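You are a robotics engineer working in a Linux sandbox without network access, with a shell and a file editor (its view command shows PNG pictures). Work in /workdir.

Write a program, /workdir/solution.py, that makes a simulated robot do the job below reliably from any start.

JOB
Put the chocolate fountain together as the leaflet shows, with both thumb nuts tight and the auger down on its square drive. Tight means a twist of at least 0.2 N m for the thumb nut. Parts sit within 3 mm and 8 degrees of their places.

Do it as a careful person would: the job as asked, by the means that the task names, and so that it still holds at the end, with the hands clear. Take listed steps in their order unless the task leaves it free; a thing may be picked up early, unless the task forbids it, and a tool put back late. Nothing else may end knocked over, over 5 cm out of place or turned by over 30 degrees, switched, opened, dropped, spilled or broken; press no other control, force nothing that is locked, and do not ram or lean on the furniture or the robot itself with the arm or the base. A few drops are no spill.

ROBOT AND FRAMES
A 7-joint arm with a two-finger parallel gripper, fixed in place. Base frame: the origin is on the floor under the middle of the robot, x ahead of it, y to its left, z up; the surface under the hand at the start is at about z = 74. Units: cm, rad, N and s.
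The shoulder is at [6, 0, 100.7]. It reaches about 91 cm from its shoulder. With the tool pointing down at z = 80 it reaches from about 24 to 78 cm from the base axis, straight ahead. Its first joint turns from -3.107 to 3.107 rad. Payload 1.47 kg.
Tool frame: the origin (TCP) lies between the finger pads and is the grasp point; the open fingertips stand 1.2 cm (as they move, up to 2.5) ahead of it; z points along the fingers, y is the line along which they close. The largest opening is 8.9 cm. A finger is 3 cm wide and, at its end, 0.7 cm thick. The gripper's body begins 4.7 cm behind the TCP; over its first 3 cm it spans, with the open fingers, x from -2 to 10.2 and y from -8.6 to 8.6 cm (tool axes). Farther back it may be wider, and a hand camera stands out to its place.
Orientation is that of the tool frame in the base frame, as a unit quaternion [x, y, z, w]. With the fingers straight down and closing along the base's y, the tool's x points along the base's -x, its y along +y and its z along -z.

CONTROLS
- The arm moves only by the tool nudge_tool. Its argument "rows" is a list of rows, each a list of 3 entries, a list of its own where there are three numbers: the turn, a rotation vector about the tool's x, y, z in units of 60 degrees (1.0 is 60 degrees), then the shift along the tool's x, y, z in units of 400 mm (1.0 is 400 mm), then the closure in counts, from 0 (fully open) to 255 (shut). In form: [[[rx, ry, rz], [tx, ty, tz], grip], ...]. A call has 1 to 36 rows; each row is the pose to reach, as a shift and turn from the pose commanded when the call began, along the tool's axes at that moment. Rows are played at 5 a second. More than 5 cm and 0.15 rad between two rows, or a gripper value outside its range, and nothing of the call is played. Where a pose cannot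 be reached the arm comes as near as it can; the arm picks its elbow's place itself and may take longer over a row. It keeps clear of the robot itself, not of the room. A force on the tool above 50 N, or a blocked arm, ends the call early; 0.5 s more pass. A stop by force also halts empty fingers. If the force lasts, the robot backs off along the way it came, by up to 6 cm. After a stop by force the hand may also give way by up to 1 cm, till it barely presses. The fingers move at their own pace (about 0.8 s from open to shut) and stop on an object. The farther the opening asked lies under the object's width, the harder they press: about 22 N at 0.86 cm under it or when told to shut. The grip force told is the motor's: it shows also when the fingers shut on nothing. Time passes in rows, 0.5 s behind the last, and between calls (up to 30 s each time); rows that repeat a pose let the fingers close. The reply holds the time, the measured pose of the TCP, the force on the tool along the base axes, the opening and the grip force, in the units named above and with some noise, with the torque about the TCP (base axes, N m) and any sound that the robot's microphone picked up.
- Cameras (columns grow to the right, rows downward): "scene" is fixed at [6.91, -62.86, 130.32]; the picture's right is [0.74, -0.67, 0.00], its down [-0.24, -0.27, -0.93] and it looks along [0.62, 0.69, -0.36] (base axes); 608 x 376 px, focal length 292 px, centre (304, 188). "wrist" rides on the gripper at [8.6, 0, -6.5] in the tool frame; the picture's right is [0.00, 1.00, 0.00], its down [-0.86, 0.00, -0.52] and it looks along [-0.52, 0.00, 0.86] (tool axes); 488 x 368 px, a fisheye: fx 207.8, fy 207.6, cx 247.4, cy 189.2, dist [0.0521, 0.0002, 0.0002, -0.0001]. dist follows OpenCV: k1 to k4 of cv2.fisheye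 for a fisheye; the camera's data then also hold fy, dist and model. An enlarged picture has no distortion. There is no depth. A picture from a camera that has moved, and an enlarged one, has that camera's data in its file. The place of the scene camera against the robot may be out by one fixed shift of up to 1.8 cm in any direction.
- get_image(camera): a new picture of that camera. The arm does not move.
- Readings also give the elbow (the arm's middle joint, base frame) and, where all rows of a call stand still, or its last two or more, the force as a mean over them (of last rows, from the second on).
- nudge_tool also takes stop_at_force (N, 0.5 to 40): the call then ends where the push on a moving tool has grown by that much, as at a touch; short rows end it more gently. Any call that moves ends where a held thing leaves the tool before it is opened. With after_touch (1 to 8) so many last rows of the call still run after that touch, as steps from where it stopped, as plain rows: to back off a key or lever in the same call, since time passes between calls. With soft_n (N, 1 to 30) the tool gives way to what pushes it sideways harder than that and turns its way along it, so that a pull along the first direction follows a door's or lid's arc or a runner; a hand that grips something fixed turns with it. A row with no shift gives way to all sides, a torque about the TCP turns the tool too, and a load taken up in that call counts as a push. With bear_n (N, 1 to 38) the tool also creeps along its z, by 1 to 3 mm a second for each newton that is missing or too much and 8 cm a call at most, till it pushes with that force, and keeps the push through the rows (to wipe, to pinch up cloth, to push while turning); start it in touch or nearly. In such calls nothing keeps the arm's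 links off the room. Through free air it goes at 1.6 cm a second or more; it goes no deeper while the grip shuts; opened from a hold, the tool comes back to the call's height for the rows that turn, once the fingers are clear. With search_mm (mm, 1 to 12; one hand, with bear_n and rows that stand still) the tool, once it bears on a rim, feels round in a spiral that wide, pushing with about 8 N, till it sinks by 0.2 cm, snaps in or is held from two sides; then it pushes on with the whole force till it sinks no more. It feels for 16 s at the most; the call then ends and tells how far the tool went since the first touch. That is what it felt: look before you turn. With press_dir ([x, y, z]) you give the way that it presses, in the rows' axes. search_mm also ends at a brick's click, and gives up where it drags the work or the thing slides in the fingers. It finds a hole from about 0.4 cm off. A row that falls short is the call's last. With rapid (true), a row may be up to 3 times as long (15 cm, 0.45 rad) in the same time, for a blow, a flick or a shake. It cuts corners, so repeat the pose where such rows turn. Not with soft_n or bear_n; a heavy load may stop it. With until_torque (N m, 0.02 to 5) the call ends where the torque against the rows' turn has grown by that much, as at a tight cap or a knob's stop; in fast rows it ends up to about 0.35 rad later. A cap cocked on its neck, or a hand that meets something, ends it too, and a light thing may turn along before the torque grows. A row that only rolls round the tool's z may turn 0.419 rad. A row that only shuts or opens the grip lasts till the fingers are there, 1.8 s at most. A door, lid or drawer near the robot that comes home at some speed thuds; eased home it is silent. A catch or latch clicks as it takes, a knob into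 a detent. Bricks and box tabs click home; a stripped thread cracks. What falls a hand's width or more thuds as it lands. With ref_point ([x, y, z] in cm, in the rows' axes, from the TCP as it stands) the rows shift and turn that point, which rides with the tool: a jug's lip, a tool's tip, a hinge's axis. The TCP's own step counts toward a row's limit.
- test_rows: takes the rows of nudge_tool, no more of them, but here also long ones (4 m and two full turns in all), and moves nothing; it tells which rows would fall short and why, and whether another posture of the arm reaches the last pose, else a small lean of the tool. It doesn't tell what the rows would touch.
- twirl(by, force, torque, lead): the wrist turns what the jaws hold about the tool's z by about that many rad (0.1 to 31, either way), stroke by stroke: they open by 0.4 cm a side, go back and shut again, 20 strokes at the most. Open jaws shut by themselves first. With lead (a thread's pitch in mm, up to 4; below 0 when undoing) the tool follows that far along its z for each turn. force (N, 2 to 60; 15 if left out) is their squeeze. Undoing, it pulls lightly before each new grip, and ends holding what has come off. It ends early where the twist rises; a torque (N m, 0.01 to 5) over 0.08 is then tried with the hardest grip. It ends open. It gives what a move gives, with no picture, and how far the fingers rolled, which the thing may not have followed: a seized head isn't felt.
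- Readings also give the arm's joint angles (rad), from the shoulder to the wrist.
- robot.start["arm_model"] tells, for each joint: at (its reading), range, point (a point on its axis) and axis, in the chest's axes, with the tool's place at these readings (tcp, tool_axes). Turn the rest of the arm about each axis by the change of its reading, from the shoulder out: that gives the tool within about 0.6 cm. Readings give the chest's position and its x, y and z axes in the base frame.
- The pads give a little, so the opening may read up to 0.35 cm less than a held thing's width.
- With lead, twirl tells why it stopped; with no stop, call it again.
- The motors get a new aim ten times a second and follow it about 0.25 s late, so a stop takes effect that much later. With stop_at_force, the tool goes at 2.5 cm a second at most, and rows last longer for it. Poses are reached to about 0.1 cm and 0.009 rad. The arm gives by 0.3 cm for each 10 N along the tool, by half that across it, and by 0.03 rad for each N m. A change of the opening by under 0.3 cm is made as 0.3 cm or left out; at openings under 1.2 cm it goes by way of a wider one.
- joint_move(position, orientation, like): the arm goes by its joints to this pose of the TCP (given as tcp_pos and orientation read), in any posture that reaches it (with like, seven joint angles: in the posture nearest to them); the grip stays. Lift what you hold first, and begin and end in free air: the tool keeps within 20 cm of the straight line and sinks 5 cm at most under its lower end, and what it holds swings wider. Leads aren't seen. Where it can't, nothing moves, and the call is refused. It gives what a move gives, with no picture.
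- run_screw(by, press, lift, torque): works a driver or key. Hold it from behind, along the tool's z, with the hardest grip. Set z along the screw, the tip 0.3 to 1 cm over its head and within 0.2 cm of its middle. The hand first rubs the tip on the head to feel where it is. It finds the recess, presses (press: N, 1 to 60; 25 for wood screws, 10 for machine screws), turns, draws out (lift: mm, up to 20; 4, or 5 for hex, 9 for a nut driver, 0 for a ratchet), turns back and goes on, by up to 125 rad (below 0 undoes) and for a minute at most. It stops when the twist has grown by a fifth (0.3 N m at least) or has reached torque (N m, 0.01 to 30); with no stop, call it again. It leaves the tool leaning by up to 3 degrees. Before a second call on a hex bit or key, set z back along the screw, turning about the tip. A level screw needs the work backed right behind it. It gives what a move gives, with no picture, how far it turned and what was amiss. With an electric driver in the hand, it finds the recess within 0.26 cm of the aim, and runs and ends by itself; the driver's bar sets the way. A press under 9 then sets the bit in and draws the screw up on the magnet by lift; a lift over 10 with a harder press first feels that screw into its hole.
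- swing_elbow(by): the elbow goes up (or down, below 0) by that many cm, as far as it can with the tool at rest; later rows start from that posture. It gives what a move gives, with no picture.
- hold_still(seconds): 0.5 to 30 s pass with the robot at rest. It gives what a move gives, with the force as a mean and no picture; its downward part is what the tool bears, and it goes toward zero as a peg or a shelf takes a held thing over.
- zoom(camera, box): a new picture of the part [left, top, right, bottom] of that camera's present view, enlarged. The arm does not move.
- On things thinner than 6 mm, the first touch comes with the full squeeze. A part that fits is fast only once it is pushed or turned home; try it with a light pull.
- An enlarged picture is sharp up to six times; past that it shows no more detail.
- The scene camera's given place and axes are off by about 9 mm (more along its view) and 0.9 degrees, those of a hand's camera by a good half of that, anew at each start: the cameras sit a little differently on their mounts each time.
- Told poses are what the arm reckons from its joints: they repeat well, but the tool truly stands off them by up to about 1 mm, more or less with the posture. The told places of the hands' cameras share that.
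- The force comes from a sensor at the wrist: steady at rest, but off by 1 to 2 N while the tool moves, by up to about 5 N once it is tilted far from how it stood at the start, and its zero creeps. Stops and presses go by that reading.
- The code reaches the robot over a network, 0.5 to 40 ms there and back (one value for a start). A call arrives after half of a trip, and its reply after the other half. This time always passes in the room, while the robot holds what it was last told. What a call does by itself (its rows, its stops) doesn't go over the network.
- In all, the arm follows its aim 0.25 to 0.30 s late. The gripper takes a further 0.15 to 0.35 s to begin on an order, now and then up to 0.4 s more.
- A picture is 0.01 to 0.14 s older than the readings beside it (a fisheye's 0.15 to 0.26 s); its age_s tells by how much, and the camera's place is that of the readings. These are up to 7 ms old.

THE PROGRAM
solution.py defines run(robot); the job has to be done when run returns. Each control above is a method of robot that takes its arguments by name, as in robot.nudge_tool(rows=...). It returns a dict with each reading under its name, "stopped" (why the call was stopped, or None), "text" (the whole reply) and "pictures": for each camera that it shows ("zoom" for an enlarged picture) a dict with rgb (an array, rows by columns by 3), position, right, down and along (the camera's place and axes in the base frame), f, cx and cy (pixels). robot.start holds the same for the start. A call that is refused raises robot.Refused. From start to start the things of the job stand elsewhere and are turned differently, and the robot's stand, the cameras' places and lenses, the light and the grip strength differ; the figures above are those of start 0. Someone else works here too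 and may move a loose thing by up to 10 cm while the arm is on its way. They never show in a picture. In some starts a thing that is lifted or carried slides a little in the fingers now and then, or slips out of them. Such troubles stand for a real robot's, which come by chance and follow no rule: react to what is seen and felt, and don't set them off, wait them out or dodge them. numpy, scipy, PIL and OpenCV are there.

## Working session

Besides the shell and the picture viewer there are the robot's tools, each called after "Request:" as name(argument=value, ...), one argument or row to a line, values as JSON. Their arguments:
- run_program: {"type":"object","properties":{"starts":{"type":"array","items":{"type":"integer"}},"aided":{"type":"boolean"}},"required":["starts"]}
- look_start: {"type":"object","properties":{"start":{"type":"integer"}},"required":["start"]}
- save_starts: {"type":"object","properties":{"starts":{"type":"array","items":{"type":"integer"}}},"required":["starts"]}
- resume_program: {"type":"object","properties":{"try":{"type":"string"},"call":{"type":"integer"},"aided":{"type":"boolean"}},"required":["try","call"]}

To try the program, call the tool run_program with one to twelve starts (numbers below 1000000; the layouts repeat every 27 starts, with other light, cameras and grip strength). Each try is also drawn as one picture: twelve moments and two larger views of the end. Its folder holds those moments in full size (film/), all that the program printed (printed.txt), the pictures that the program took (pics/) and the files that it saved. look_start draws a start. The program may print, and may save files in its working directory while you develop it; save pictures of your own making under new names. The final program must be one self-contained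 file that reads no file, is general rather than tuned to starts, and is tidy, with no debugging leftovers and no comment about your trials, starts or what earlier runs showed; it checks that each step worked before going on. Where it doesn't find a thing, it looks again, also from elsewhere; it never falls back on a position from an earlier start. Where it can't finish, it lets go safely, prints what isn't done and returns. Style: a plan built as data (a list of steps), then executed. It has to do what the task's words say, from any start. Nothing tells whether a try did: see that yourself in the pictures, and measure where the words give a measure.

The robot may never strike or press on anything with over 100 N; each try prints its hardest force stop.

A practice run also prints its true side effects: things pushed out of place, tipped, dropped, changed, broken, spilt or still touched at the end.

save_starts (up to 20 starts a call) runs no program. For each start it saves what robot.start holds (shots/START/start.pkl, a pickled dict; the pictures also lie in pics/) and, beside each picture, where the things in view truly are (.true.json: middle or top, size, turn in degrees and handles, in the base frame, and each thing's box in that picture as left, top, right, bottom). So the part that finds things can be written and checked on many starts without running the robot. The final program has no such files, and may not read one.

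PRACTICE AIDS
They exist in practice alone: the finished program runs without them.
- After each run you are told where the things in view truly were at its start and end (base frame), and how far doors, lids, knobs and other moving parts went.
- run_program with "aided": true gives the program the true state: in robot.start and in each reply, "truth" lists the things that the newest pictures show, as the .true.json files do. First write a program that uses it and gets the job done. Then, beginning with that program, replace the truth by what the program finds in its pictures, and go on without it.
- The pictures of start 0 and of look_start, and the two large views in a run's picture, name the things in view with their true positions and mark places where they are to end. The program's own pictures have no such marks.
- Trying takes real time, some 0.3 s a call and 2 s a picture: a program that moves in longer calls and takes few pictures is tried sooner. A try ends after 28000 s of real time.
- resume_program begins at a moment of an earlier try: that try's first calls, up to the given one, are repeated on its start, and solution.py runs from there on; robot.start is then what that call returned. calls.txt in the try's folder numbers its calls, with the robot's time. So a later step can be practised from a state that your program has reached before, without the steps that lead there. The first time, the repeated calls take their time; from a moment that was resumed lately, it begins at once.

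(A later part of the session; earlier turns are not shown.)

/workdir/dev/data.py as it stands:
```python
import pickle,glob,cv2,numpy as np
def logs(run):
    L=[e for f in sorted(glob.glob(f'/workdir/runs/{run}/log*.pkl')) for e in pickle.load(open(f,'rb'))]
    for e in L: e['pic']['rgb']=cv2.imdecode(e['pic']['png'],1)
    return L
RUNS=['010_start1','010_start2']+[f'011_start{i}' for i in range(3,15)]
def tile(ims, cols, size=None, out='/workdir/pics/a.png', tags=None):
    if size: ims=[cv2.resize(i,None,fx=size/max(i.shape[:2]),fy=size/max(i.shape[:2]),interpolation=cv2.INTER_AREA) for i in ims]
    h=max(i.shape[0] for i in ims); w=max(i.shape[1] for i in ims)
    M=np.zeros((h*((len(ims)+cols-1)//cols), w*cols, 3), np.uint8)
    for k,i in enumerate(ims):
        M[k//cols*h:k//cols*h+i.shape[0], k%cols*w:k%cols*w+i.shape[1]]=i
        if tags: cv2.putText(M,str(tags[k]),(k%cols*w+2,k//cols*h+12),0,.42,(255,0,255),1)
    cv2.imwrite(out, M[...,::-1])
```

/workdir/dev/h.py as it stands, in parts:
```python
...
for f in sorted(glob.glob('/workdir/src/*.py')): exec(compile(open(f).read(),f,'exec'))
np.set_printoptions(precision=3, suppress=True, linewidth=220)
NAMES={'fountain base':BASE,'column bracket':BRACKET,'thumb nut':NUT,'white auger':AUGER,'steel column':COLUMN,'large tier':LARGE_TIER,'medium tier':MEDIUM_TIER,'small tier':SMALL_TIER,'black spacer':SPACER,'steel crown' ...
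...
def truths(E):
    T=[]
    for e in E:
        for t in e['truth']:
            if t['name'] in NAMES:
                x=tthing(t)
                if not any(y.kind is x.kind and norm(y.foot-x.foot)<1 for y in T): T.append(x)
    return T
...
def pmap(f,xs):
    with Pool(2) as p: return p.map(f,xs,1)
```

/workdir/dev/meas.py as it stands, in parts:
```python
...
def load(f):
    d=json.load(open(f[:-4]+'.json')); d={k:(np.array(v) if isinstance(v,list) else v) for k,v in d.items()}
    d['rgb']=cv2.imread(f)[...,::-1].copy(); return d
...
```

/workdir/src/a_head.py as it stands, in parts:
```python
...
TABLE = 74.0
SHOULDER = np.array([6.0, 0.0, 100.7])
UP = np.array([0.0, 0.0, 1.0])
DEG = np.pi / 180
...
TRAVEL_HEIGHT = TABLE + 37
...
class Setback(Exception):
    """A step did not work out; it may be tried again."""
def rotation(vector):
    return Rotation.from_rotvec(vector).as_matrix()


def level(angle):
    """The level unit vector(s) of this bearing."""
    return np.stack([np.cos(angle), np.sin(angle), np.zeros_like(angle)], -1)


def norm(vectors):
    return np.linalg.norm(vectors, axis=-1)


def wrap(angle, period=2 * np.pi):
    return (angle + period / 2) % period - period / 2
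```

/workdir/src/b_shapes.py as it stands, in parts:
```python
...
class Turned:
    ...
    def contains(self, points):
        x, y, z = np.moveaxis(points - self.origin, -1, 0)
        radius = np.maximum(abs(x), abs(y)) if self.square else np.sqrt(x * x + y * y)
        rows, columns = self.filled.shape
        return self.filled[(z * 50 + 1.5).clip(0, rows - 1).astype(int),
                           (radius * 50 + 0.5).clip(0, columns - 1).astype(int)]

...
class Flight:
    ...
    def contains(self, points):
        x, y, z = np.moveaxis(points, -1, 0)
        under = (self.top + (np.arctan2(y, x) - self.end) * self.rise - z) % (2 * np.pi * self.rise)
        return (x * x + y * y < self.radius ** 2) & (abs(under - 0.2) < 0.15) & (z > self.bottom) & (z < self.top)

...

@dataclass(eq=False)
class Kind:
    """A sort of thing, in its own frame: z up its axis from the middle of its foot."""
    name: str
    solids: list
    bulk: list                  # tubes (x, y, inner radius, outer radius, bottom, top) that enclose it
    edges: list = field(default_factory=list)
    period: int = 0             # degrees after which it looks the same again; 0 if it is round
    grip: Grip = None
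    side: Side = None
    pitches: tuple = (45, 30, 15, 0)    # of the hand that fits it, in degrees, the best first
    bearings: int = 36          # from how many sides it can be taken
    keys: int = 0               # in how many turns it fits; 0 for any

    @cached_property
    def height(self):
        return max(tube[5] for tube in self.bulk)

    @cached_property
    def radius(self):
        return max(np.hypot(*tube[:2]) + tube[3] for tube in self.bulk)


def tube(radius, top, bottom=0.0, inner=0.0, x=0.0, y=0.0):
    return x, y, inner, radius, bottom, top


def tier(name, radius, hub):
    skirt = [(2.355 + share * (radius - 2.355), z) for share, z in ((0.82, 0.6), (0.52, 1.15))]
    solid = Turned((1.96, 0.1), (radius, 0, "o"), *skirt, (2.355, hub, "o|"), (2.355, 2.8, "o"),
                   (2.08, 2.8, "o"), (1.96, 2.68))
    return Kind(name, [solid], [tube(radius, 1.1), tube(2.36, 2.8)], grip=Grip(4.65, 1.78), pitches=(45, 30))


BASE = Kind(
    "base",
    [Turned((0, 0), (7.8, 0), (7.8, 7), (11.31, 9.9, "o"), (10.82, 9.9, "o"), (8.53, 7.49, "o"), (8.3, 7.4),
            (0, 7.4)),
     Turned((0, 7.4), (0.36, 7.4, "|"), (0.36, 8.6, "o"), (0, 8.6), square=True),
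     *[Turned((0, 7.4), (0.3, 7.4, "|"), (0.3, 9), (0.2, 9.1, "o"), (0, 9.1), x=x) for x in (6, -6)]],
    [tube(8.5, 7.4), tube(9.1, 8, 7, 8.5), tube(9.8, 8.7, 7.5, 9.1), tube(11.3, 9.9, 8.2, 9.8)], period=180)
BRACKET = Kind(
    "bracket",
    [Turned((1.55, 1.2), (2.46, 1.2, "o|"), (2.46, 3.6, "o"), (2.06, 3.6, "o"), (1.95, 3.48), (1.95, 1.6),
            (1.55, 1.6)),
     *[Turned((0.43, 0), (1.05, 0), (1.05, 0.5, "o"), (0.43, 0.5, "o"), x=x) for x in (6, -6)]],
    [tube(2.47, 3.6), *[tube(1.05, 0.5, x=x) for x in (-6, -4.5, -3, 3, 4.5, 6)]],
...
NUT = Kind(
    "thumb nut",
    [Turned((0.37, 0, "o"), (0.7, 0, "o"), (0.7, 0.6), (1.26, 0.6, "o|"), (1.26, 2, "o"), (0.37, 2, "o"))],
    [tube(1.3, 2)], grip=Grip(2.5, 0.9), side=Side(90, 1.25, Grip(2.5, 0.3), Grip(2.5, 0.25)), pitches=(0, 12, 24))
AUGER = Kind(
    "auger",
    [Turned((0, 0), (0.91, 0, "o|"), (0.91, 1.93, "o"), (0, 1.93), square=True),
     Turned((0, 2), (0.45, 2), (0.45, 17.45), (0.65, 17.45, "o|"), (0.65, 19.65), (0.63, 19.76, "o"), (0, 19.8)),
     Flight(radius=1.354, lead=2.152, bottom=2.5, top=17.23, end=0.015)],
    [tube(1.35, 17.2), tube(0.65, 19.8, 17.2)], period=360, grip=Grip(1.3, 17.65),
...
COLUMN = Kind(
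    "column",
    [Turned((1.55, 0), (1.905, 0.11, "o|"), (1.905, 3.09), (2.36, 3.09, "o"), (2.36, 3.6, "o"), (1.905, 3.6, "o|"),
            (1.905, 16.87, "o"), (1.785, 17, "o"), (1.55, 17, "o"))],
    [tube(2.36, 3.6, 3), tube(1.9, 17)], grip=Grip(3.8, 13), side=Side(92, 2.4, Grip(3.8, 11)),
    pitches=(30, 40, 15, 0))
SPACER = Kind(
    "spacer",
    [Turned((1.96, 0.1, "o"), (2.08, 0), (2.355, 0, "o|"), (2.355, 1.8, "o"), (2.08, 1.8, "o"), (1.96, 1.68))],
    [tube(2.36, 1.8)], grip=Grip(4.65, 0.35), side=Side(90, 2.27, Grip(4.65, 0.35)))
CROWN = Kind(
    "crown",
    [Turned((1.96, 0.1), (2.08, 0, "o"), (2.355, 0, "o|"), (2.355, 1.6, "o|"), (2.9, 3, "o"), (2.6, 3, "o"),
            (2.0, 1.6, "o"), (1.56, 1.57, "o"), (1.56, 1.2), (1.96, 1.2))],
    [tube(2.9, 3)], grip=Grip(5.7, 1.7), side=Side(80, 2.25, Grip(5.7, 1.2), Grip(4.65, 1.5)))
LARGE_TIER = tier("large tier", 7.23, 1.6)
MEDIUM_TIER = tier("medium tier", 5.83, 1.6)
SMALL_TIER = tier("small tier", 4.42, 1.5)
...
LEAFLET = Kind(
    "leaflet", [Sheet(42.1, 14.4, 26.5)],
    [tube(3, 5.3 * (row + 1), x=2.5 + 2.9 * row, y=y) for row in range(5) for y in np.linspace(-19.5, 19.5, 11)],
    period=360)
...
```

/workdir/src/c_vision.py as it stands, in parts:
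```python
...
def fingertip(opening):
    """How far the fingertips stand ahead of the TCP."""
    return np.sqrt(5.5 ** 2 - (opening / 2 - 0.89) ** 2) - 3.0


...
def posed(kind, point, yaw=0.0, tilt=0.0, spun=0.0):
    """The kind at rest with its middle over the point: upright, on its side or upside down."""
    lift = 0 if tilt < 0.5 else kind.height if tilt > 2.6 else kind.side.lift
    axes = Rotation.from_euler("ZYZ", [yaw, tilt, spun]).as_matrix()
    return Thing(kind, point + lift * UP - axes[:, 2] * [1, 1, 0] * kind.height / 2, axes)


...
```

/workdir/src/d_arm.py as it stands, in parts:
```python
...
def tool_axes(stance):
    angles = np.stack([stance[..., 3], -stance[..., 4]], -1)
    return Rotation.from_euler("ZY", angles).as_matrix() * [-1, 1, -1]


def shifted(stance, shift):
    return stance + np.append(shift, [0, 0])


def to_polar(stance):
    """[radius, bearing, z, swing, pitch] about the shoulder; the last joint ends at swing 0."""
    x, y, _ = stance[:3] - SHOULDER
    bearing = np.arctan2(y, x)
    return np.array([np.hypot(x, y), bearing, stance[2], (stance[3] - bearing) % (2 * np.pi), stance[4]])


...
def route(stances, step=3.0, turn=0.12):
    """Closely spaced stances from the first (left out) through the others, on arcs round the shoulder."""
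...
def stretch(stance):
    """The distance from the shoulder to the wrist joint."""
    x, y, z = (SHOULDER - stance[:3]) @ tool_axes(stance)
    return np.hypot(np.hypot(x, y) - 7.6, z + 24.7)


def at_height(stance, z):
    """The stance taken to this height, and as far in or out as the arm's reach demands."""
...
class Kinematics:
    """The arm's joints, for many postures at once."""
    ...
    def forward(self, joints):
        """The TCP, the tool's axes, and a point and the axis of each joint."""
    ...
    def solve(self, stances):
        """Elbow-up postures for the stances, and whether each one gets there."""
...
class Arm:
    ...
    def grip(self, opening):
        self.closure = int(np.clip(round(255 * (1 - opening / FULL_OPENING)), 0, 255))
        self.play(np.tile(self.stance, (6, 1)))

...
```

```bash
cd /workdir && cp -r src /tmp/src_bak && python - <<'EOF'
import re
s=open('src/b_shapes.py').read()
i=s.index('@dataclass(eq=False)\nclass Thing:')
s=s[:i]+'''@dataclass(eq=False)
class Thing:
    kind: Kind
    foot: np.ndarray
    axes: np.ndarray

    @property
    def yaw(self):
        return np.arctan2(-self.axes[0, 1], self.axes[1, 1])

    @property
    def tilt(self):
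        return np.arccos(min(1.0, max(-1.0, self.axes[2, 2])))

    @property
    def middle(self):
        return self.at(self.kind.height / 2)

    def at(self, height, x=0.0):
        return self.foot + self.axes @ [x, 0, height]

    def within(self, origin, axes):
        """The thing as it stands in that frame."""
        return Thing(self.kind, (self.foot - origin) @ axes, axes.T @ self.axes)

    def carried(self, origin, axes):
        """The thing, given in a frame, when that frame stands there."""
        return Thing(self.kind, origin + axes @ self.foot, axes @ self.axes)

    def displace(self, twist):
        """Shifts the foot by twist[:3] and turns the thing about it by twist[3:]."""
        self.foot, self.axes = self.foot + twist[:3], rotation(twist[3:]) @ self.axes

    def tubes(self):
        """Upright tubes that enclose the thing where it is."""
        tubes = np.array(self.kind.bulk, float)
        if self.tilt < 0.5:
            tubes[:, :2] = tubes[:, :2] @ self.axes[:2, :2].T + self.foot[:2]
            tubes[:, 4:] += self.foot[2]
            return tubes
        balls = [(self.at(z, x), radius) for x, _, _, radius, bottom, top in tubes
                 for z in np.linspace(bottom, top, int(top - bottom) + 2)]
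        return np.array([tube(radius, z + radius, z - radius, x=x, y=y) for (x, y, z), radius in balls])

    def hides(self, points, eye):
        """Which of the points lie behind this thing for the eye."""
        rays = eye - points
        near = norm(np.cross(self.middle - eye, rays)) < norm(rays) * self.kind.size
        if near.any():
            shares = np.geomspace(0.06 / norm(rays).mean(), 0.9, 90)[:, None]
            probes = ((points[near] - self.foot) @ self.axes)[:, None] + (rays[near] @ self.axes)[:, None] * shares
            near[near] = np.any([solid.contains(probes).any(1) for solid in self.kind.solids], 0)
        return near

    def lines(self, eye):
        """Points on the thing's edges, hidden or not, and the edges' directions."""
        own_eye = (eye - self.foot) @ self.axes
        lines = [line for solid in self.kind.solids for line in solid.lines(own_eye)] + self.kind.edges
        points, directions = (np.vstack(part) @ self.axes.T for part in zip(*lines))
        return points + self.foot, directions

    def outline(self, eye, others=()):
        """Those of the lines that show from the eye."""
        points, directions = self.lines(eye)
        shown = ~np.any([thing.hides(points, eye) for thing in {self, *others}], 0)
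        return points[shown], directions[shown]


@dataclass(eq=False)
class Fountain(Thing):
    """The base with the parts fitted so far, which are given in its own frame."""
    fitted: list

    def members(self):
        return [Thing(BASE, self.foot, self.axes), *(part.carried(self.foot, self.axes) for part in self.fitted)]

    def tubes(self):
        return np.vstack([member.tubes() for member in self.members()])

    def hides(self, points, eye):
        return np.any([member.hides(points, eye) for member in self.members()], 0)

    def lines(self, eye):
        return [np.vstack(part) for part in zip(*(member.lines(eye) for member in self.members()))]


'''
s=s.replace('''        return max(np.hypot(*tube[:2]) + tube[3] for tube in self.bulk)
''','''        return max(np.hypot(*tube[:2]) + tube[3] for tube in self.bulk)

    @cached_property
    def size(self):
        """The radius of a ball round its middle that encloses it."""
        return np.hypot(self.radius, self.height / 2)
''')
s=s.replace("tube(11.3, 9.9, 8.2, 9.8)], period=180)","tube(11.3, 9.9, 8.2, 9.8)], period=360)")
open('src/b_shapes.py','w').write(s)
EOF
cat > src/e_plan.py <<'EOF'
# ---------------------------------------------------------------- choosing grasps and ways

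HOVER = 7.0                  # the hand looks at a part from this far above its grasp
FINGER_ROOMS = (1.6, 0.8)    # the jaws open so much wider than the part, the second where space is short
ARM_FOOT = tube(8, SHOULDER[2] + 5, x=SHOULDER[0], y=SHOULDER[1])


class Grasp(NamedTuple):
    """Stances that take a part alike from several sides, and how it is then set down (in degrees)."""
    stances: list
    width: float
    end_pitch: float
    end_tilt: float


class Transfer(NamedTuple):
    way: np.ndarray      # stances from the carrying height down to the grasp
    width: float
    opening: float
    place: np.ndarray

    @property
    def over(self):
        return shifted(self.place, (self.way[0, 2] - self.place[2]) * UP)


def stance_at(point, in_tool, heading, pitch):
    """The stance that brings a point of the tool frame to the given point."""
    stance = np.append(point, [heading, pitch])
    return shifted(stance, -tool_axes(stance) @ in_tool)


def grasp_stance(part, grip, heading, pitch):
    """The stance that takes the part across its axis, by the end that is nearer to the hand."""
    x, _, z = part.axes[:, 2] @ tool_axes(np.array([0, 0, 0, heading, pitch]))
    slant = np.arctan(x / z)
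    beside = 1.5 - 1.34 * abs(slant)    # of the pads' foremost corner from the axis
    if part.tilt > 0.5:
        beside = max(beside, 3 * np.cos(slant) - part.kind.side.lift + 0.35)
    in_tool = [np.copysign(1, slant) * (1.5 - beside * np.cos(slant)), 0,
               fingertip(grip.width) + beside * abs(np.sin(slant))]
    return stance_at(part.at(grip.depth if z < 0 else part.kind.height - grip.depth), in_tool, heading, pitch)


def grasps(part):
    """The ways to take the part, the best first. One upside down is laid on its side, one on its side stood up."""
    kind, side = part.kind, part.kind.side
    if part.tilt < 0.5:
        headings = part.yaw + np.linspace(0, 2 * np.pi, kind.bearings, endpoint=False)
        for pitch in dict.fromkeys([*kind.pitches, *range(45, -46, -15)]):
            yield Grasp([grasp_stance(part, kind.grip, h, pitch * DEG) for h in headings], kind.grip.width, pitch, 0)
    elif part.tilt > 2.6:
        headings = part.yaw + np.arange(45, 405, 90 if kind.period else 15) * DEG
        for pitch in (-62, -45, 45):
            yield Grasp([grasp_stance(part, side.by_foot, h, pitch * DEG) for h in headings], side.by_foot.width,
                        pitch - np.sign(pitch) * (180 - side.tilt), side.tilt)
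    else:
        bearing = np.arctan2(part.axes[1, 2], part.axes[0, 2])
        for slant in (-75, 70, -62, -45, 45):
            heading, pitch = bearing + np.pi * (slant < 0), slant - np.sign(slant) * side.tilt
            yield Grasp([grasp_stance(part, side.by_top, heading, pitch * DEG)], side.by_top.width, slant, 0)
        for pitch in (0, 25, 45, -25, -45) if kind in (NUT, SPACER, CROWN) else ():
            by_faces = [stance_at(part.middle, fingertip(kind.height) * UP, bearing + turn * DEG, pitch * DEG)
                        for turn in (90, -90)]
            yield Grasp(by_faces, kind.height, pitch, side.tilt)


def hand_balls(opening):
    """Balls [x, y, z, radius] in the tool frame that fill the fingers, hand, camera and wrist."""
    half, tip = opening / 2, fingertip(opening)
    side = [(x, half + 0.4 + 0.05 * k, tip - 0.4 - 0.9 * k, 0.42 + 0.05 * k)
            for x in (-1.1, 0, 1.1) for k in range(5)]
    side += [(0, half + 1.6, tip - 5.6, 1.5), (0, half + 2.6, tip - 7.5, 1.7), (0, 2.8, -6.9, 2.3),
             (0, 2.5, -10, 3), (0, 1.5, -13.5, 3.7), (-4, 1, -11.4, 2.6)]
    middle = [(0, 0, -6.9, 2.3), (9.3, 0, -8.5, 2.4), (7, 0, -11, 2), (5, 0, -13.5, 2),
              (0, 0, -18, 4.5), (0, 0, -23, 5), (0, 0, -27, 5)]
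    return np.vstack([side, np.multiply(side, [1, -1, 1, 1]), middle])


def gaps(points, tubes):
    """The distance of each point from each of the upright tubes."""
    x, y, inner, outer, bottom, top = tubes.T
    away = np.hypot(points[..., :1] - x, points[..., 1:2] - y)
    return np.hypot(np.maximum(away - outer, inner - away).clip(0),
                    np.maximum(points[..., 2:] - top, bottom - points[..., 2:]).clip(0))


def shadows(tubes):
    """The tubes, drawn out down to the floor."""
    return tubes * [1, 1, 1, 1, 0, 1]


def path_costs(kinematics, paths, opening, obstacles):
    """What speaks against each path: nearness to things and to the ends of the arm's travel."""
    balls, obstacles = hand_balls(opening), np.vstack([obstacles, ARM_FOOT])
    joints, reached = kinematics.solve(np.vstack(paths))
    tcp, tool, points, axes = kinematics.forward(joints)
    hand = tcp[:, None] + balls[:, :3] @ tool.swapaxes(1, 2)
    forearm = points[:, 5, None] - axes[:, 4, None] * np.arange(0, 35, 5)[:, None]
    spare = np.minimum(joints - kinematics.low, kinematics.high - joints).min(1)
    reached &= (hand[..., 2] - balls[:, 3]).min(1) > TABLE - 0.2
    costs = np.full(len(paths), np.inf)
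    for i, rows in enumerate(np.split(np.arange(len(joints)), np.cumsum([len(path) for path in paths])[:-1])):
        far = max(map(stretch, paths[i]))
        if far > 64 or not reached[rows].all():
            continue
        room = np.minimum((gaps(hand[rows], obstacles) - balls[:, 3:]).min((0, 1)),
                          (gaps(forearm[rows], obstacles).min((0, 1)) - 7.5) / 2)
        swing = min(abs(wrap(to_polar(stance)[3])) for stance in paths[i])
        if room.min() > 0.1:
            costs[i] = (np.sum(4 / (room + 0.5) ** 2) + max(0, far - 62)
                        + 4 * max(0, 0.5 - spare[rows].min()) + 5 * max(0, 0.7 - swing))
    return costs


def way_down(stance, height, back=0):
    """The stances from this height to a grasp: over it, high, hovering, about to enter, and at it.

    The hand comes down `back` behind the grasp and enters from there.
    """
    behind = shifted(stance, -np.copysign(back, stance[4]) * level(stance[3]))
    high = shifted(behind, 2 * HOVER * UP)
    return np.array([at_height(behind, height), at_height(high, high[2]) if stretch(stance) > 50 else high,
                     shifted(behind, HOVER * UP), shifted(behind, (2.5 + 0.15 * back) * UP), stance])


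def way_to_part(part, stance, height, obstacles):
    """The way down on which the part gets out from under whatever hangs over it, or None."""
    roofs, tubes = shadows(obstacles[obstacles[:, 4] > part.middle[2]]), part.tubes()
    for back in (0, 3, 6, 9):
        way = way_down(stance, height, back)
        if (gaps(tubes[:, [0, 1, 4]] + way[3, :3] - stance[:3], roofs) > tubes[:, 3:4]).all():
            return way
    return None


def plan_transfer(kinematics, part, goal, obstacles, carry, fitting):
    """The best transfer of the part to the goal, with its foot carried at the height `carry`, or None.

    Unless it is `fitting`, the part may arrive in any turn, and on its side if it cannot be stood up.
    """
    kind, headings = part.kind, np.arange(0, 360, 10) * DEG
    for finger_room in FINGER_ROOMS:
        options = []
        for rank, grasp in enumerate(grasps(part)):
            if fitting and (grasp.end_tilt or grasp.end_pitch not in kind.pitches):
                continue
            holds = [part.within(stance[:3], tool_axes(stance)) for stance in grasp.stances]
            middle = posed(kind, goal.foot, tilt=grasp.end_tilt * DEG).middle
            places = [stance_at(middle, holds[0].middle, h, grasp.end_pitch * DEG) for h in headings]
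            height, opening = carry + places[0][2] - goal.foot[2], grasp.width + finger_room
            ways = [way_to_part(part, stance, height, obstacles) for stance in grasp.stances]
            picks = [(way, hold) for way, hold in zip(ways, holds) if way is not None]
            paths = [route([place, shifted(place, (height - place[2]) * UP), place], 9) for place in places]
            costs = path_costs(kinematics, paths + [route(way, 4) for way, _ in picks], opening, obstacles)
            for (way, hold), pick_cost in zip(picks, costs[len(places):]):
                totals = pick_cost + costs[:len(places)] + 1.5 * rank + 0.3 * grasp.end_tilt
                if fitting and kind.keys:
                    yaws = hold.carried(np.zeros(3), tool_axes(places[0])).yaw + headings
                    totals[abs(wrap(yaws - goal.yaw, 2 * np.pi / kind.keys)) > 5.01 * DEG] = np.inf
                options += [(total + 0.3 * abs(to_polar(way[-1])[3] - to_polar(place)[3]),
                             Transfer(way, grasp.width, opening, place))
                            for total, place in zip(totals, places) if np.isfinite(total)]
        for _, transfer in sorted(options, key=lambda option: option[0])[:60]:
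            across = route([transfer.way[0], at_height(transfer.over, transfer.over[2])], 6, 0.3)
            if np.isfinite(path_costs(kinematics, [across], transfer.opening, obstacles)[0]):
                note("PLAN", kind.name, fitting, round(_, 1), finger_room, (to_polar(transfer.way[-1]) / [1, DEG, 1, DEG, DEG]).round(), (to_polar(transfer.place) / [1, DEG, 1, DEG, DEG]).round(), norm(transfer.way[3, :2] - transfer.way[4, :2]).round())  #D
                return transfer
    return None


def plan_twirl(kinematics, nut, obstacles):
    """The heading from which the upright hand has the most room to screw the nut down."""
    headings = to_polar(np.append(nut.foot, [0, 0]))[1] + np.arange(140, 331, 10) * DEG
    stances = [grasp_stance(nut, NUT.grip, heading, 0) for heading in headings]
    paths = [route([*way_down(stance, TRAVEL_HEIGHT), stance - [0, 0, 0, 100 * DEG, 0]], 6) for stance in stances]
    costs = path_costs(kinematics, paths, NUT.grip.width + FINGER_ROOMS[0], obstacles)
    if np.isinf(costs.min()):
        raise Setback("there is no room to turn the thumb nut")
    return headings[costs.argmin()]


EOF
cat > dev/dbg.py <<'EOF'
import pickle, traceback, time
np.set_printoptions(precision=2, suppress=True, linewidth=200)
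NOTES = []
def note(*a): NOTES.append(" ".join(f"{x:.2f}" if isinstance(x, (float, np.floating)) else str(x) for x in a))
def extra(r): return [l for l in r['text'].split('\n') if l.split(':')[0] not in ('clock','tcp_pos','orientation','wrist_force','wrist_torque','grip_width','gripper_force','joint angles','elbow','chest position','chest axes','mean force',"joints allow a turn about the tool's z of")]
EOF
sed -i 's/^np.set_printoptions(precision=3/def note(*a): print("   ",*a)\nnp.set_printoptions(precision=3/' dev/h.py
cat > dev/tp.py <<'EOF'
from h import *
SEATS=[(BRACKET,7.4,0,11.2),(NUT,8.5,6,11.2),(NUT,8.5,-6,11.2),(AUGER,7.4,0,11.7),(COLUMN,9,0,31.2),(LARGE_TIER,12.6,0,34.2),(SPACER,15.4,0,34.2),(MEDIUM_TIER,17.2,0,34.2),(SPACER,20,0,34.2),(SMALL_TIER,21.8,0,34.2),(CROWN,24.8,0,34.2)]
def one(r):
    global note
    out=[]; note=lambda *a: out.append(f'{a[1][:3]} {a[3]} p{a[5][4]:.0f}'+(f' R{a[4]}' if a[4]<1 else '')+(f' B{a[7]}' if a[7] else ''))
    T=truths([e for e in logs(r) if e['tag']=='survey']); K=Kinematics(pickle.load(open(f'/workdir/shots/{r[9:]}/start.pkl','rb')))
    b=[t for t in T if t.kind is BASE][0]; L=[t for t in T if t is not b]; F=Fountain(BASE,b.foot,b.axes,[]); t0=time.time()
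    for k,z,x,look in SEATS:
        p=[t for t in L if t.kind is k][0]; L.remove(p); g=Thing(k,F.at(z,x),F.axes); ob=np.vstack([t.tubes() for t in L+[F]])
        carry=max(max(t.tubes()[:,5].max() for t in L+[F] if t.kind is not LEAFLET)+4,TABLE+look)
        if plan_transfer(K,p,g,ob,carry,True) is None: out.append('FAIL '+k.name)
        if k is NUT: plan_twirl(K,g,ob)
        F.fitted.append(g.within(F.foot,F.axes))
    print(r,' | '.join(out),round(time.time()-t0),flush=True)
pmap(one,RUNS)
EOF
cd dev && python tp.py
```

```text
    PLAN bracket True 7.5 1.6 [ 54.  -8.  78. 214.   0.] [ 59.  13.  85. 187.   0.] 0.0
    PLAN thumb nut True 8.3 1.6 [ 54.  45.  77. 257.   0.] [ 60.  19.  86. 261.   0.] 0.0
    PLAN thumb nut True 8.5 1.6 [ 52.  32.  77. 278.   0.] [ 58.   7.  86. 273.   0.] 0.0
    PLAN auger True 1.7 1.6 [62. -9. 95. 64. 25.] [ 58.  12. 102.  48.  25.] 0.0
    PLAN column True 3.5 1.6 [ 70. -21.  90.  59.  30.] [58. 12. 99. 58. 30.] 0.0
    PLAN large tier True 6.6 1.6 [ 70.  35.  78. 277.  45.] [ 59.  14.  91. 276.  45.] 0.0
    PLAN spacer True 8.7 1.6 [ 45.  -8.  77. 126.  45.] [59. 12. 92. 78. 45.] 0.0
    PLAN medium tier True 5.5 1.6 [ 38.  20.  78. 299.  45.] [ 58.  14.  96. 296.  45.] 0.0
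    PLAN spacer True 7.1 1.6 [36. -6. 77. 60. 45.] [58. 12. 97. 58. 45.] 0.0
    PLAN small tier True 4.9 1.6 [ 43. -32.  78.  62.  45.] [ 58.  12. 100.  58.  45.] 0.0
    PLAN crown True 3.4 1.6 [ 62.  44.  78. 270.  45.] [ 59.  14. 103. 276.  45.] 0.0
010_start1  6
    PLAN bracket True 4.8 1.6 [ 68. -20.  78. 187.   0.] [ 61.   2.  85. 158.   0.] 0.0
    PLAN thumb nut True 7.6 1.6 [ 54.  42.  77. 258.   0.] [ 62.   7.  86. 263.   0.] 0.0
    PLAN thumb nut True 11.1 1.6 [45.  2. 78. 35. 12.] [61. -4. 86. 94. 12.] 0.0
    PLAN auger True 3.3 1.6 [ 75. -14.  95.  44.  35.] [ 60.   1. 102.  39.  35.] 0.0
    PLAN column True 6.6 1.6 [79. -6. 90. 40. 40.] [60.  1. 99. 49. 40.] 0.0
    PLAN large tier True 8.7 1.6 [ 69.  21.  78. 312.  45.] [ 60.   2.  91. 308.  45.] 0.0
    PLAN spacer True 8.5 1.6 [ 55. -18.  77.  48.  45.] [60.  1. 92. 49. 45.] 0.0
    PLAN medium tier True 5.4 1.6 [ 54.  26.  78. 303.  45.] [ 60.   2.  96. 308.  45.] 0.0
    PLAN spacer True 7.0 1.6 [44. -9. 77. 47. 45.] [60.  1. 97. 49. 45.] 0.0
    PLAN small tier True 5.4 1.6 [ 56. -28.  78.  41.  45.] [ 60.   1. 100.  49.  45.] 0.0
    PLAN crown True 3.7 1.6 [ 69.  32.  78. 282.  45.] [ 61.   2. 103. 288.  45.] 0.0
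010_start2  6
    PLAN bracket True 6.8 1.6 [ 75. -30.  78. 177. -15.] [ 58.  -0.  85. 170. -15.] 0.0
    PLAN thumb nut True 7.8 1.6 [ 58.  39.  77. 277.   0.] [ 59.  -6.  86. 276.   0.] 0.0
    PLAN thumb nut True 12.7 1.6 [ 77.  24.  78. 320.  24.] [ 58.   6.  86. 264.  24.] 0.0
    PLAN auger True 4.9 1.6 [ 78. -11.  95. 332.  35.] [ 58.   0. 102. 320.  35.] 0.0
    PLAN column True 3.9 1.6 [ 60. -16.  90.  61.  30.] [58. -1. 99. 61. 30.] 0.0
    PLAN large tier True 8.9 1.6 [ 68.  19.  78. 270.  45.] [ 58.   1.  91. 279.  45.] 0.0
    PLAN spacer True 10.2 1.6 [ 63. -29.  77. 300.  45.] [ 58.   1.  92. 299.  45.] 0.0
    PLAN medium tier True 5.2 1.6 [ 49.  30.  78. 293.  45.] [ 58.   1.  96. 299.  45.] 0.0
    PLAN spacer True 8.4 1.6 [ 50. -20.  77.  52.  45.] [58. -1. 97. 51. 45.] 0.0
    PLAN small tier True 5.0 1.6 [ 51. -31.  78.  69.  45.] [ 58.  -1. 100.  71.  45.] 0.0
    PLAN crown True 3.6 1.6 [ 63.  31.  78. 285.  45.] [ 58.   1. 103. 289.  45.] 0.0
011_start3  6
    PLAN bracket True 3.7 1.6 [ 62. -29.  78. 230.   0.] [ 47.  -3.  85. 183.   0.] 0.0
    PLAN thumb nut True 7.1 1.6 [ 56.  35.  77. 250.   0.] [ 49.   3.  86. 247.   0.] 0.0
    PLAN thumb nut True 7.5 1.6 [ 49.  30.  77. 113.   0.] [ 45. -11.  86.  81.   0.] 0.0
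    PLAN auger True 1.8 1.6 [ 68. -14.  95.  65.  25.] [ 47.  -4. 102. 104.  25.] 0.0
    PLAN column True 4.3 1.6 [ 77. -30.  90.  41.  30.] [46. -4. 99. 44. 30.] 0.0
    PLAN large tier True 6.2 1.6 [ 68.  18.  78. 276.  45.] [ 47.  -2.  91. 272.  45.] 0.0
    PLAN spacer True 7.7 1.6 [ 49. -31.  77.  43.  45.] [46. -4. 92. 44. 45.] 0.0
    PLAN medium tier True 9.6 1.6 [ 68.  -2.  78. 278.  45.] [ 46.  -2.  96. 282.  45.] 0.0
    PLAN spacer True 9.2 1.6 [ 71. -39.  77. 295.  45.] [ 46.  -2.  97. 292.  45.] 0.0
    PLAN small tier True 4.8 1.6 [ 51. -45.  78.  79.  45.] [ 46.  -5. 100.  75.  45.] 0.0
    PLAN crown True 3.6 1.6 [ 55.  24.  78. 274.  45.] [ 47.  -2. 103. 272.  45.] 0.0
011_start4  6
    PLAN bracket True 4.7 1.6 [ 56. -11.  78.  53.   0.] [59. 12. 85. 48.  0.] 0.0
    PLAN thumb nut True 9.6 1.6 [ 42.  17.  77. 314.   0.] [ 61.  17.  86. 253.   0.] 0.0
    PLAN thumb nut True 8.1 1.6 [ 38.  20.  77. 243.   0.] [ 59.   6.  86. 264.   0.] 0.0
    PLAN auger True 1.7 1.6 [66. -9. 95. 65. 25.] [ 59.  11. 102.  59.  25.] 0.0
    PLAN column True 3.6 1.6 [ 70. -17.  90.  68.  30.] [59. 11. 99. 59. 30.] 0.0
    PLAN large tier True 6.3 1.6 [ 68.  35.  78. 278.  45.] [ 59.  13.  91. 277.  45.] 0.0
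    PLAN spacer True 7.6 1.6 [ 42.  29.  77. 312.  45.] [ 59.  13.  92. 307.  45.] 0.0
    PLAN medium tier True 5.1 1.6 [ 49.  43.  78. 295.  45.] [ 59.  13.  96. 297.  45.] 0.0
    PLAN spacer True 7.3 1.6 [ 39.   6.  77. 307.  45.] [ 59.  13.  97. 307.  45.] 0.0
    PLAN small tier True 5.0 1.6 [ 40. -21.  78.  66.  45.] [ 59.  11. 100.  59.  45.] 0.0
    PLAN crown True 3.2 1.6 [ 61.  50.  78. 280.  45.] [ 59.  13. 103. 277.  45.] 0.0
011_start6  5
    PLAN bracket True 3.9 1.6 [ 65. -29.  78. 174.   0.] [ 47.   7.  85. 223.   0.] 0.0
    PLAN thumb nut True 7.1 1.6 [ 54.  55.  77. 257.   0.] [ 48.  14.  86. 256.   0.] 0.0
    PLAN thumb nut True 9.4 1.6 [ 31.  15.  77. 319.   0.] [ 46.  -0.  86. 270.   0.] 0.0
    PLAN auger True 1.6 1.6 [ 60. -15.  95.  86.  25.] [ 47.   6. 102.  64.  25.] 0.0
    PLAN column True 3.7 1.6 [ 70. -14.  90.  71.  30.] [47.  6. 99. 74. 30.] 0.0
    PLAN large tier True 6.2 1.6 [ 71.  28.  78. 283.  45.] [ 47.   8.  91. 282.  45.] 0.0
    PLAN spacer True 9.3 1.6 [ 47. -18.  77. 126.  45.] [47.  6. 92. 84. 45.] 0.0
    PLAN medium tier True 5.4 1.6 [ 46.  35.  78. 271.  45.] [ 47.   8.  96. 272.  45.] 0.0
    PLAN spacer True 7.5 1.6 [ 35. -21.  77.  80.  45.] [47.  6. 97. 74. 45.] 0.0
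    PLAN small tier True 5.1 1.6 [ 42. -33.  78.  61.  45.] [ 46.   6. 100.  64.  45.] 0.0
    PLAN crown True 3.3 1.6 [ 55.  45.  78. 273.  45.] [ 47.   8. 103. 272.  45.] 0.0
011_start5  6
    PLAN bracket True 4.9 1.6 [ 70. -16.  78. 134.   0.] [48. 19. 85. 81.  0.] 0.0
    PLAN thumb nut True 7.8 1.6 [ 61.  57.  77. 267.   0.] [ 48.  11.  86. 269.   0.] 0.0
    PLAN thumb nut True 7.4 1.6 [ 54.  60.  77. 255.   0.] [ 50.  25.  86. 255.   0.] 0.0
    PLAN auger True 1.7 1.6 [63. -5. 95. 91. 25.] [ 48.  18. 102.  42.  25.] 0.0
    PLAN column True 4.7 1.6 [ 66.  24.  90. 284.  30.] [ 48.  19.  99. 281.  30.] 0.0
    PLAN large tier True 9.5 1.6 [ 69.  34.  78. 307.  45.] [ 48.  20.  91. 300.  45.] 0.0
    PLAN spacer True 15.1 1.6 [64.  5. 77. 44. 45.] [48. 18. 92. 42. 45.] 0.0
    PLAN medium tier True 5.5 1.6 [ 54.  44.  78. 278.  45.] [ 48.  20.  96. 280.  45.] 0.0
    PLAN spacer True 6.6 1.6 [ 41. -26.  77.  76.  45.] [48. 17. 97. 73. 45.] 0.0
    PLAN small tier True 5.4 1.6 [43. -8. 78. 72. 45.] [ 48.  17. 100.  73.  45.] 0.0
    PLAN crown True 3.5 1.6 [ 67.  49.  78. 275.  45.] [ 48.  20. 103. 280.  45.] 0.0
011_start7  6
    PLAN bracket True 4.1 1.6 [ 46.  -6.  78. 138.   0.] [ 48.  23.  85. 107.   0.] 0.0
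    PLAN thumb nut True 7.6 1.6 [ 50.  62.  77. 267.   0.] [ 46.  16.  86. 264.   0.] 0.0
    PLAN thumb nut True 14.5 1.6 [ 62.  20.  77. 174.   0.] [ 50.  29.  86. 251.   0.] 0.0
    PLAN auger True 1.7 1.6 [59. -3. 95. 73. 25.] [ 47.  22. 102.  48.  25.] 0.0
    PLAN column True 4.3 1.6 [65.  4. 90. 61. 30.] [47. 22. 99. 58. 30.] 0.0
    PLAN large tier True 7.0 1.6 [ 64.  40.  78. 267.  45.] [ 48.  24.  91. 266.  45.] 0.0
    PLAN spacer True 8.9 1.6 [ 35.  -4.  77. 140.  45.] [47. 22. 92. 78. 45.] 0.0
    PLAN medium tier True 5.4 1.6 [ 52.  49.  78. 259.  45.] [ 48.  24.  96. 266.  45.] 0.0
    PLAN spacer True 24.3 1.6 [ 64.  12.  77. 111.  15.] [ 48.  22.  97. 108.  15.] 0.0
    PLAN small tier True 5.1 1.6 [ 36. -22.  78.  72.  45.] [ 47.  22. 100.  68.  45.] 0.0
    PLAN crown True 3.3 1.6 [ 61.  56.  78. 271.  45.] [ 47.  24. 103. 276.  45.] 0.0
011_start8  6
    PLAN bracket True 6.2 1.6 [ 71. -20.  78.  39.  15.] [56.  8. 85. 42. 15.] 0.0
    PLAN thumb nut True 7.8 1.6 [ 53.  50.  77. 294.   0.] [ 57.  14.  86. 256.   0.] 0.0
    PLAN thumb nut True 8.3 1.6 [ 65.  39.  77. 269.   0.] [ 56.   2.  86. 268.   0.] 0.0
    PLAN auger True 1.8 1.6 [65. -8. 95. 68. 25.] [ 56.   8. 102.  72.  25.] 0.0
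    PLAN column True 3.4 1.6 [ 49. -23.  90.  78.  30.] [56.  8. 99. 72. 30.] 0.0
    PLAN large tier True 6.7 1.6 [ 70.  27.  78. 286.  45.] [ 56.   9.  91. 291.  45.] 0.0
    PLAN spacer True 7.6 1.6 [ 36. -11.  77.  65.  45.] [56.  7. 92. 63. 45.] 0.0
    PLAN medium tier True 5.5 1.6 [ 51.  34.  78. 284.  45.] [ 56.   9.  96. 291.  45.] 0.0
    PLAN spacer True 7.2 1.6 [35.  3. 77. 75. 45.] [56.  7. 97. 73. 45.] 0.0
    PLAN small tier True 4.9 1.6 [ 41. -42.  78.  69.  45.] [ 56.   7. 100.  63.  45.] 0.0
    PLAN crown True 3.3 1.6 [ 57.  45.  78. 273.  45.] [ 56.   9. 103. 281.  45.] 0.0
011_start9  7
    PLAN bracket True 6.1 1.6 [ 62. -28.  78. 124.   0.] [ 39.  -3.  85. 193.   0.] 0.0
    PLAN thumb nut True 9.0 1.6 [ 62.  32.  77. 277.   0.] [ 39. -12.  86. 272.   0.] 0.0
    PLAN thumb nut True 8.6 1.6 [ 48.  43.  77. 226.   0.] [ 40.   6.  86. 254.   0.] 0.0
    PLAN auger True 1.9 1.6 [ 55. -21.  95.  90.  25.] [ 39.  -4. 102.  64.  25.] 0.0
    PLAN column True 4.8 1.6 [ 56. -12.  90.  80.  30.] [39. -4. 99. 84. 30.] 0.0
    PLAN large tier True 7.2 1.6 [ 54.  23.  78. 229.  45.] [ 39.  -1.  91. 271.  45.] 0.0
    PLAN spacer True 9.9 1.6 [ 44. -26.  77.  56.  45.] [39. -4. 92. 64. 45.] 0.0
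    PLAN medium tier True 5.4 1.6 [ 39.  35.  78. 275.  45.] [ 39.  -1.  96. 281.  45.] 0.0
    PLAN spacer True 7.2 1.6 [ 69. -34.  77.  75.  45.] [39. -4. 97. 74. 45.] 0.0
    PLAN small tier True 6.9 1.6 [ 48. -40.  78.  36.  45.] [ 39.  -4. 100.  54.  45.] 0.0
    PLAN crown True 3.5 1.6 [ 55.  38.  78. 271.  45.] [ 39.  -1. 103. 271.  45.] 0.0
011_start10  7
    PLAN bracket True 3.9 1.6 [ 58. -17.  78. 227.   0.] [ 49.  16.  85. 184.   0.] 0.0
    PLAN thumb nut True 7.2 1.6 [ 63.  54.  77. 260.   0.] [ 48.   9.  86. 261.   0.] 0.0
    PLAN thumb nut True 8.9 1.6 [ 50.  35.  77. 244.   0.] [ 51.  22.  86. 248.   0.] 0.0
    PLAN auger True 1.7 1.6 [68. -3. 95. 58. 25.] [ 49.  15. 102.  45.  25.] 0.0
    PLAN column True 3.3 1.6 [ 71. -18.  90.  61.  30.] [49. 15. 99. 65. 30.] 0.0
    PLAN large tier True 8.3 1.6 [ 66.  33.  78. 284.  45.] [ 49.  17.  91. 283.  45.] 0.0
    PLAN spacer True 18.5 1.6 [64.  6. 77. 68. 45.] [49. 14. 92. 66. 45.] 0.0
    PLAN medium tier True 5.1 1.6 [ 54.  46.  78. 270.  45.] [ 49.  17.  96. 273.  45.] 0.0
    PLAN spacer True 8.1 1.6 [ 47. -11.  77. 148.  45.] [ 49.  14.  97. 106.  45.] 0.0
    PLAN small tier True 4.9 1.6 [ 42. -27.  78.  75.  45.] [ 49.  14. 100.  76.  45.] 0.0
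    PLAN crown True 3.6 1.6 [ 70.  44.  78. 287.  45.] [ 49.  17. 103. 293.  45.] 0.0
011_start11  7
    PLAN bracket True 3.6 1.6 [ 46. -13.  78. 102.   0.] [39. 36. 85. 94.  0.] 0.0
    PLAN thumb nut True 8.9 1.6 [ 59.  57.  77. 222.   0.] [ 36.  27.  86. 253.   0.] 0.0
    PLAN thumb nut True 8.1 1.6 [ 61.  69.  77. 268.   0.] [ 42.  43.  86. 237.   0.] 0.0
    PLAN auger True 1.7 1.6 [49.  5. 95. 65. 25.] [ 39.  35. 102.  65.  25.] 0.0
    PLAN column True 4.1 1.6 [59.  3. 90. 63. 30.] [39. 35. 99. 65. 30.] 0.0
    PLAN large tier True 8.2 1.6 [ 66.  47.  78. 308.  45.] [ 39.  37.  91. 283.  45.] 0.0
    PLAN spacer True 15.5 1.6 [54. 26. 77. 88. 45.] [39. 34. 92. 76. 45.] 0.0
    PLAN medium tier True 5.0 1.6 [ 48.  70.  78. 262.  45.] [ 39.  37.  96. 263.  45.] 0.0
    PLAN spacer True 8.5 1.6 [38.  7. 77. 79. 45.] [39. 34. 97. 76. 45.] 0.0
    PLAN small tier True 5.9 1.6 [ 18. -14.  78. 123.  45.] [ 39.  34. 100. 106.  45.] 0.0
    PLAN crown True 3.6 1.6 [ 64.  62.  78. 268.  45.] [ 39.  37. 103. 273.  45.] 0.0
011_start12  7
    PLAN bracket True 4.6 1.6 [ 50. -28.  78. 202.   0.] [ 40.   4.  85. 146.   0.] 0.0
    PLAN thumb nut True 8.3 1.6 [ 47.  52.  77. 141.   0.] [42. 11. 86. 69.  0.] 0.0
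    PLAN thumb nut True 7.7 1.6 [63. 40. 77. 85.  0.] [40. -5. 86. 85.  0.] 0.0
    PLAN auger True 1.7 1.6 [ 56. -17.  95.  84.  25.] [ 40.   3. 102.  57.  25.] 0.0
    PLAN column True 3.5 1.6 [ 67. -27.  90.  87.  30.] [40.  3. 99. 87. 30.] 0.0
    PLAN large tier True 6.0 1.6 [ 58.  30.  78. 254.  45.] [ 41.   5.  91. 255.  45.] 0.0
    PLAN spacer True 14.3 1.6 [ 59.  -4.  77. 115.  45.] [40.  2. 92. 88. 45.] 0.0
    PLAN medium tier True 5.3 1.6 [ 42.  41.  78. 279.  45.] [ 40.   5.  96. 285.  45.] 0.0
    PLAN spacer True 9.7 1.6 [ 61.  11.  77. 279.  45.] [ 40.   5.  97. 275.  45.] 0.0
    PLAN small tier True 5.2 1.6 [ 39. -31.  78.  89.  45.] [ 40.   2. 100.  88.  45.] 0.0
    PLAN crown True 3.2 1.6 [ 53.  48.  78. 269.  45.] [ 40.   5. 103. 275.  45.] 0.0
011_start13  7
    PLAN bracket True 3.9 1.6 [ 47. -16.  78. 203.   0.] [ 44.  13.  85. 187.   0.] 0.0
    PLAN thumb nut True 7.6 1.6 [ 55.  51.  77. 260.   0.] [ 44.   5.  86. 265.   0.] 0.0
    PLAN thumb nut True 9.0 1.6 [ 62.  42.  77. 158.   0.] [ 46.  20.  86. 250.   0.] 0.0
    PLAN auger True 2.0 1.6 [63. -1. 95. 53. 25.] [ 44.  12. 102.  48.  25.] 0.0
    PLAN column True 3.4 1.6 [ 60. -22.  90.  92.  30.] [44. 12. 99. 88. 30.] 0.0
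    PLAN large tier True 6.4 1.6 [ 60.  32.  78. 270.  45.] [ 44.  14.  91. 266.  45.] 0.0
    PLAN spacer True 7.6 1.6 [ 58. -15.  77.  95.  45.] [44. 12. 92. 78. 45.] 0.0
    PLAN medium tier True 5.1 1.6 [ 45.  44.  78. 261.  45.] [ 44.  14.  96. 266.  45.] 0.0
    PLAN spacer True 10.6 1.6 [28.  7. 77. 72. 45.] [44. 12. 97. 68. 45.] 0.0
    PLAN small tier True 5.1 1.6 [ 36. -24.  78.  83.  45.] [ 44.  12. 100.  78.  45.] 0.0
    PLAN crown True 3.6 1.6 [ 69.  41.  78. 278.  45.] [ 44.  14. 103. 276.  45.] 0.0
011_start14  8
```

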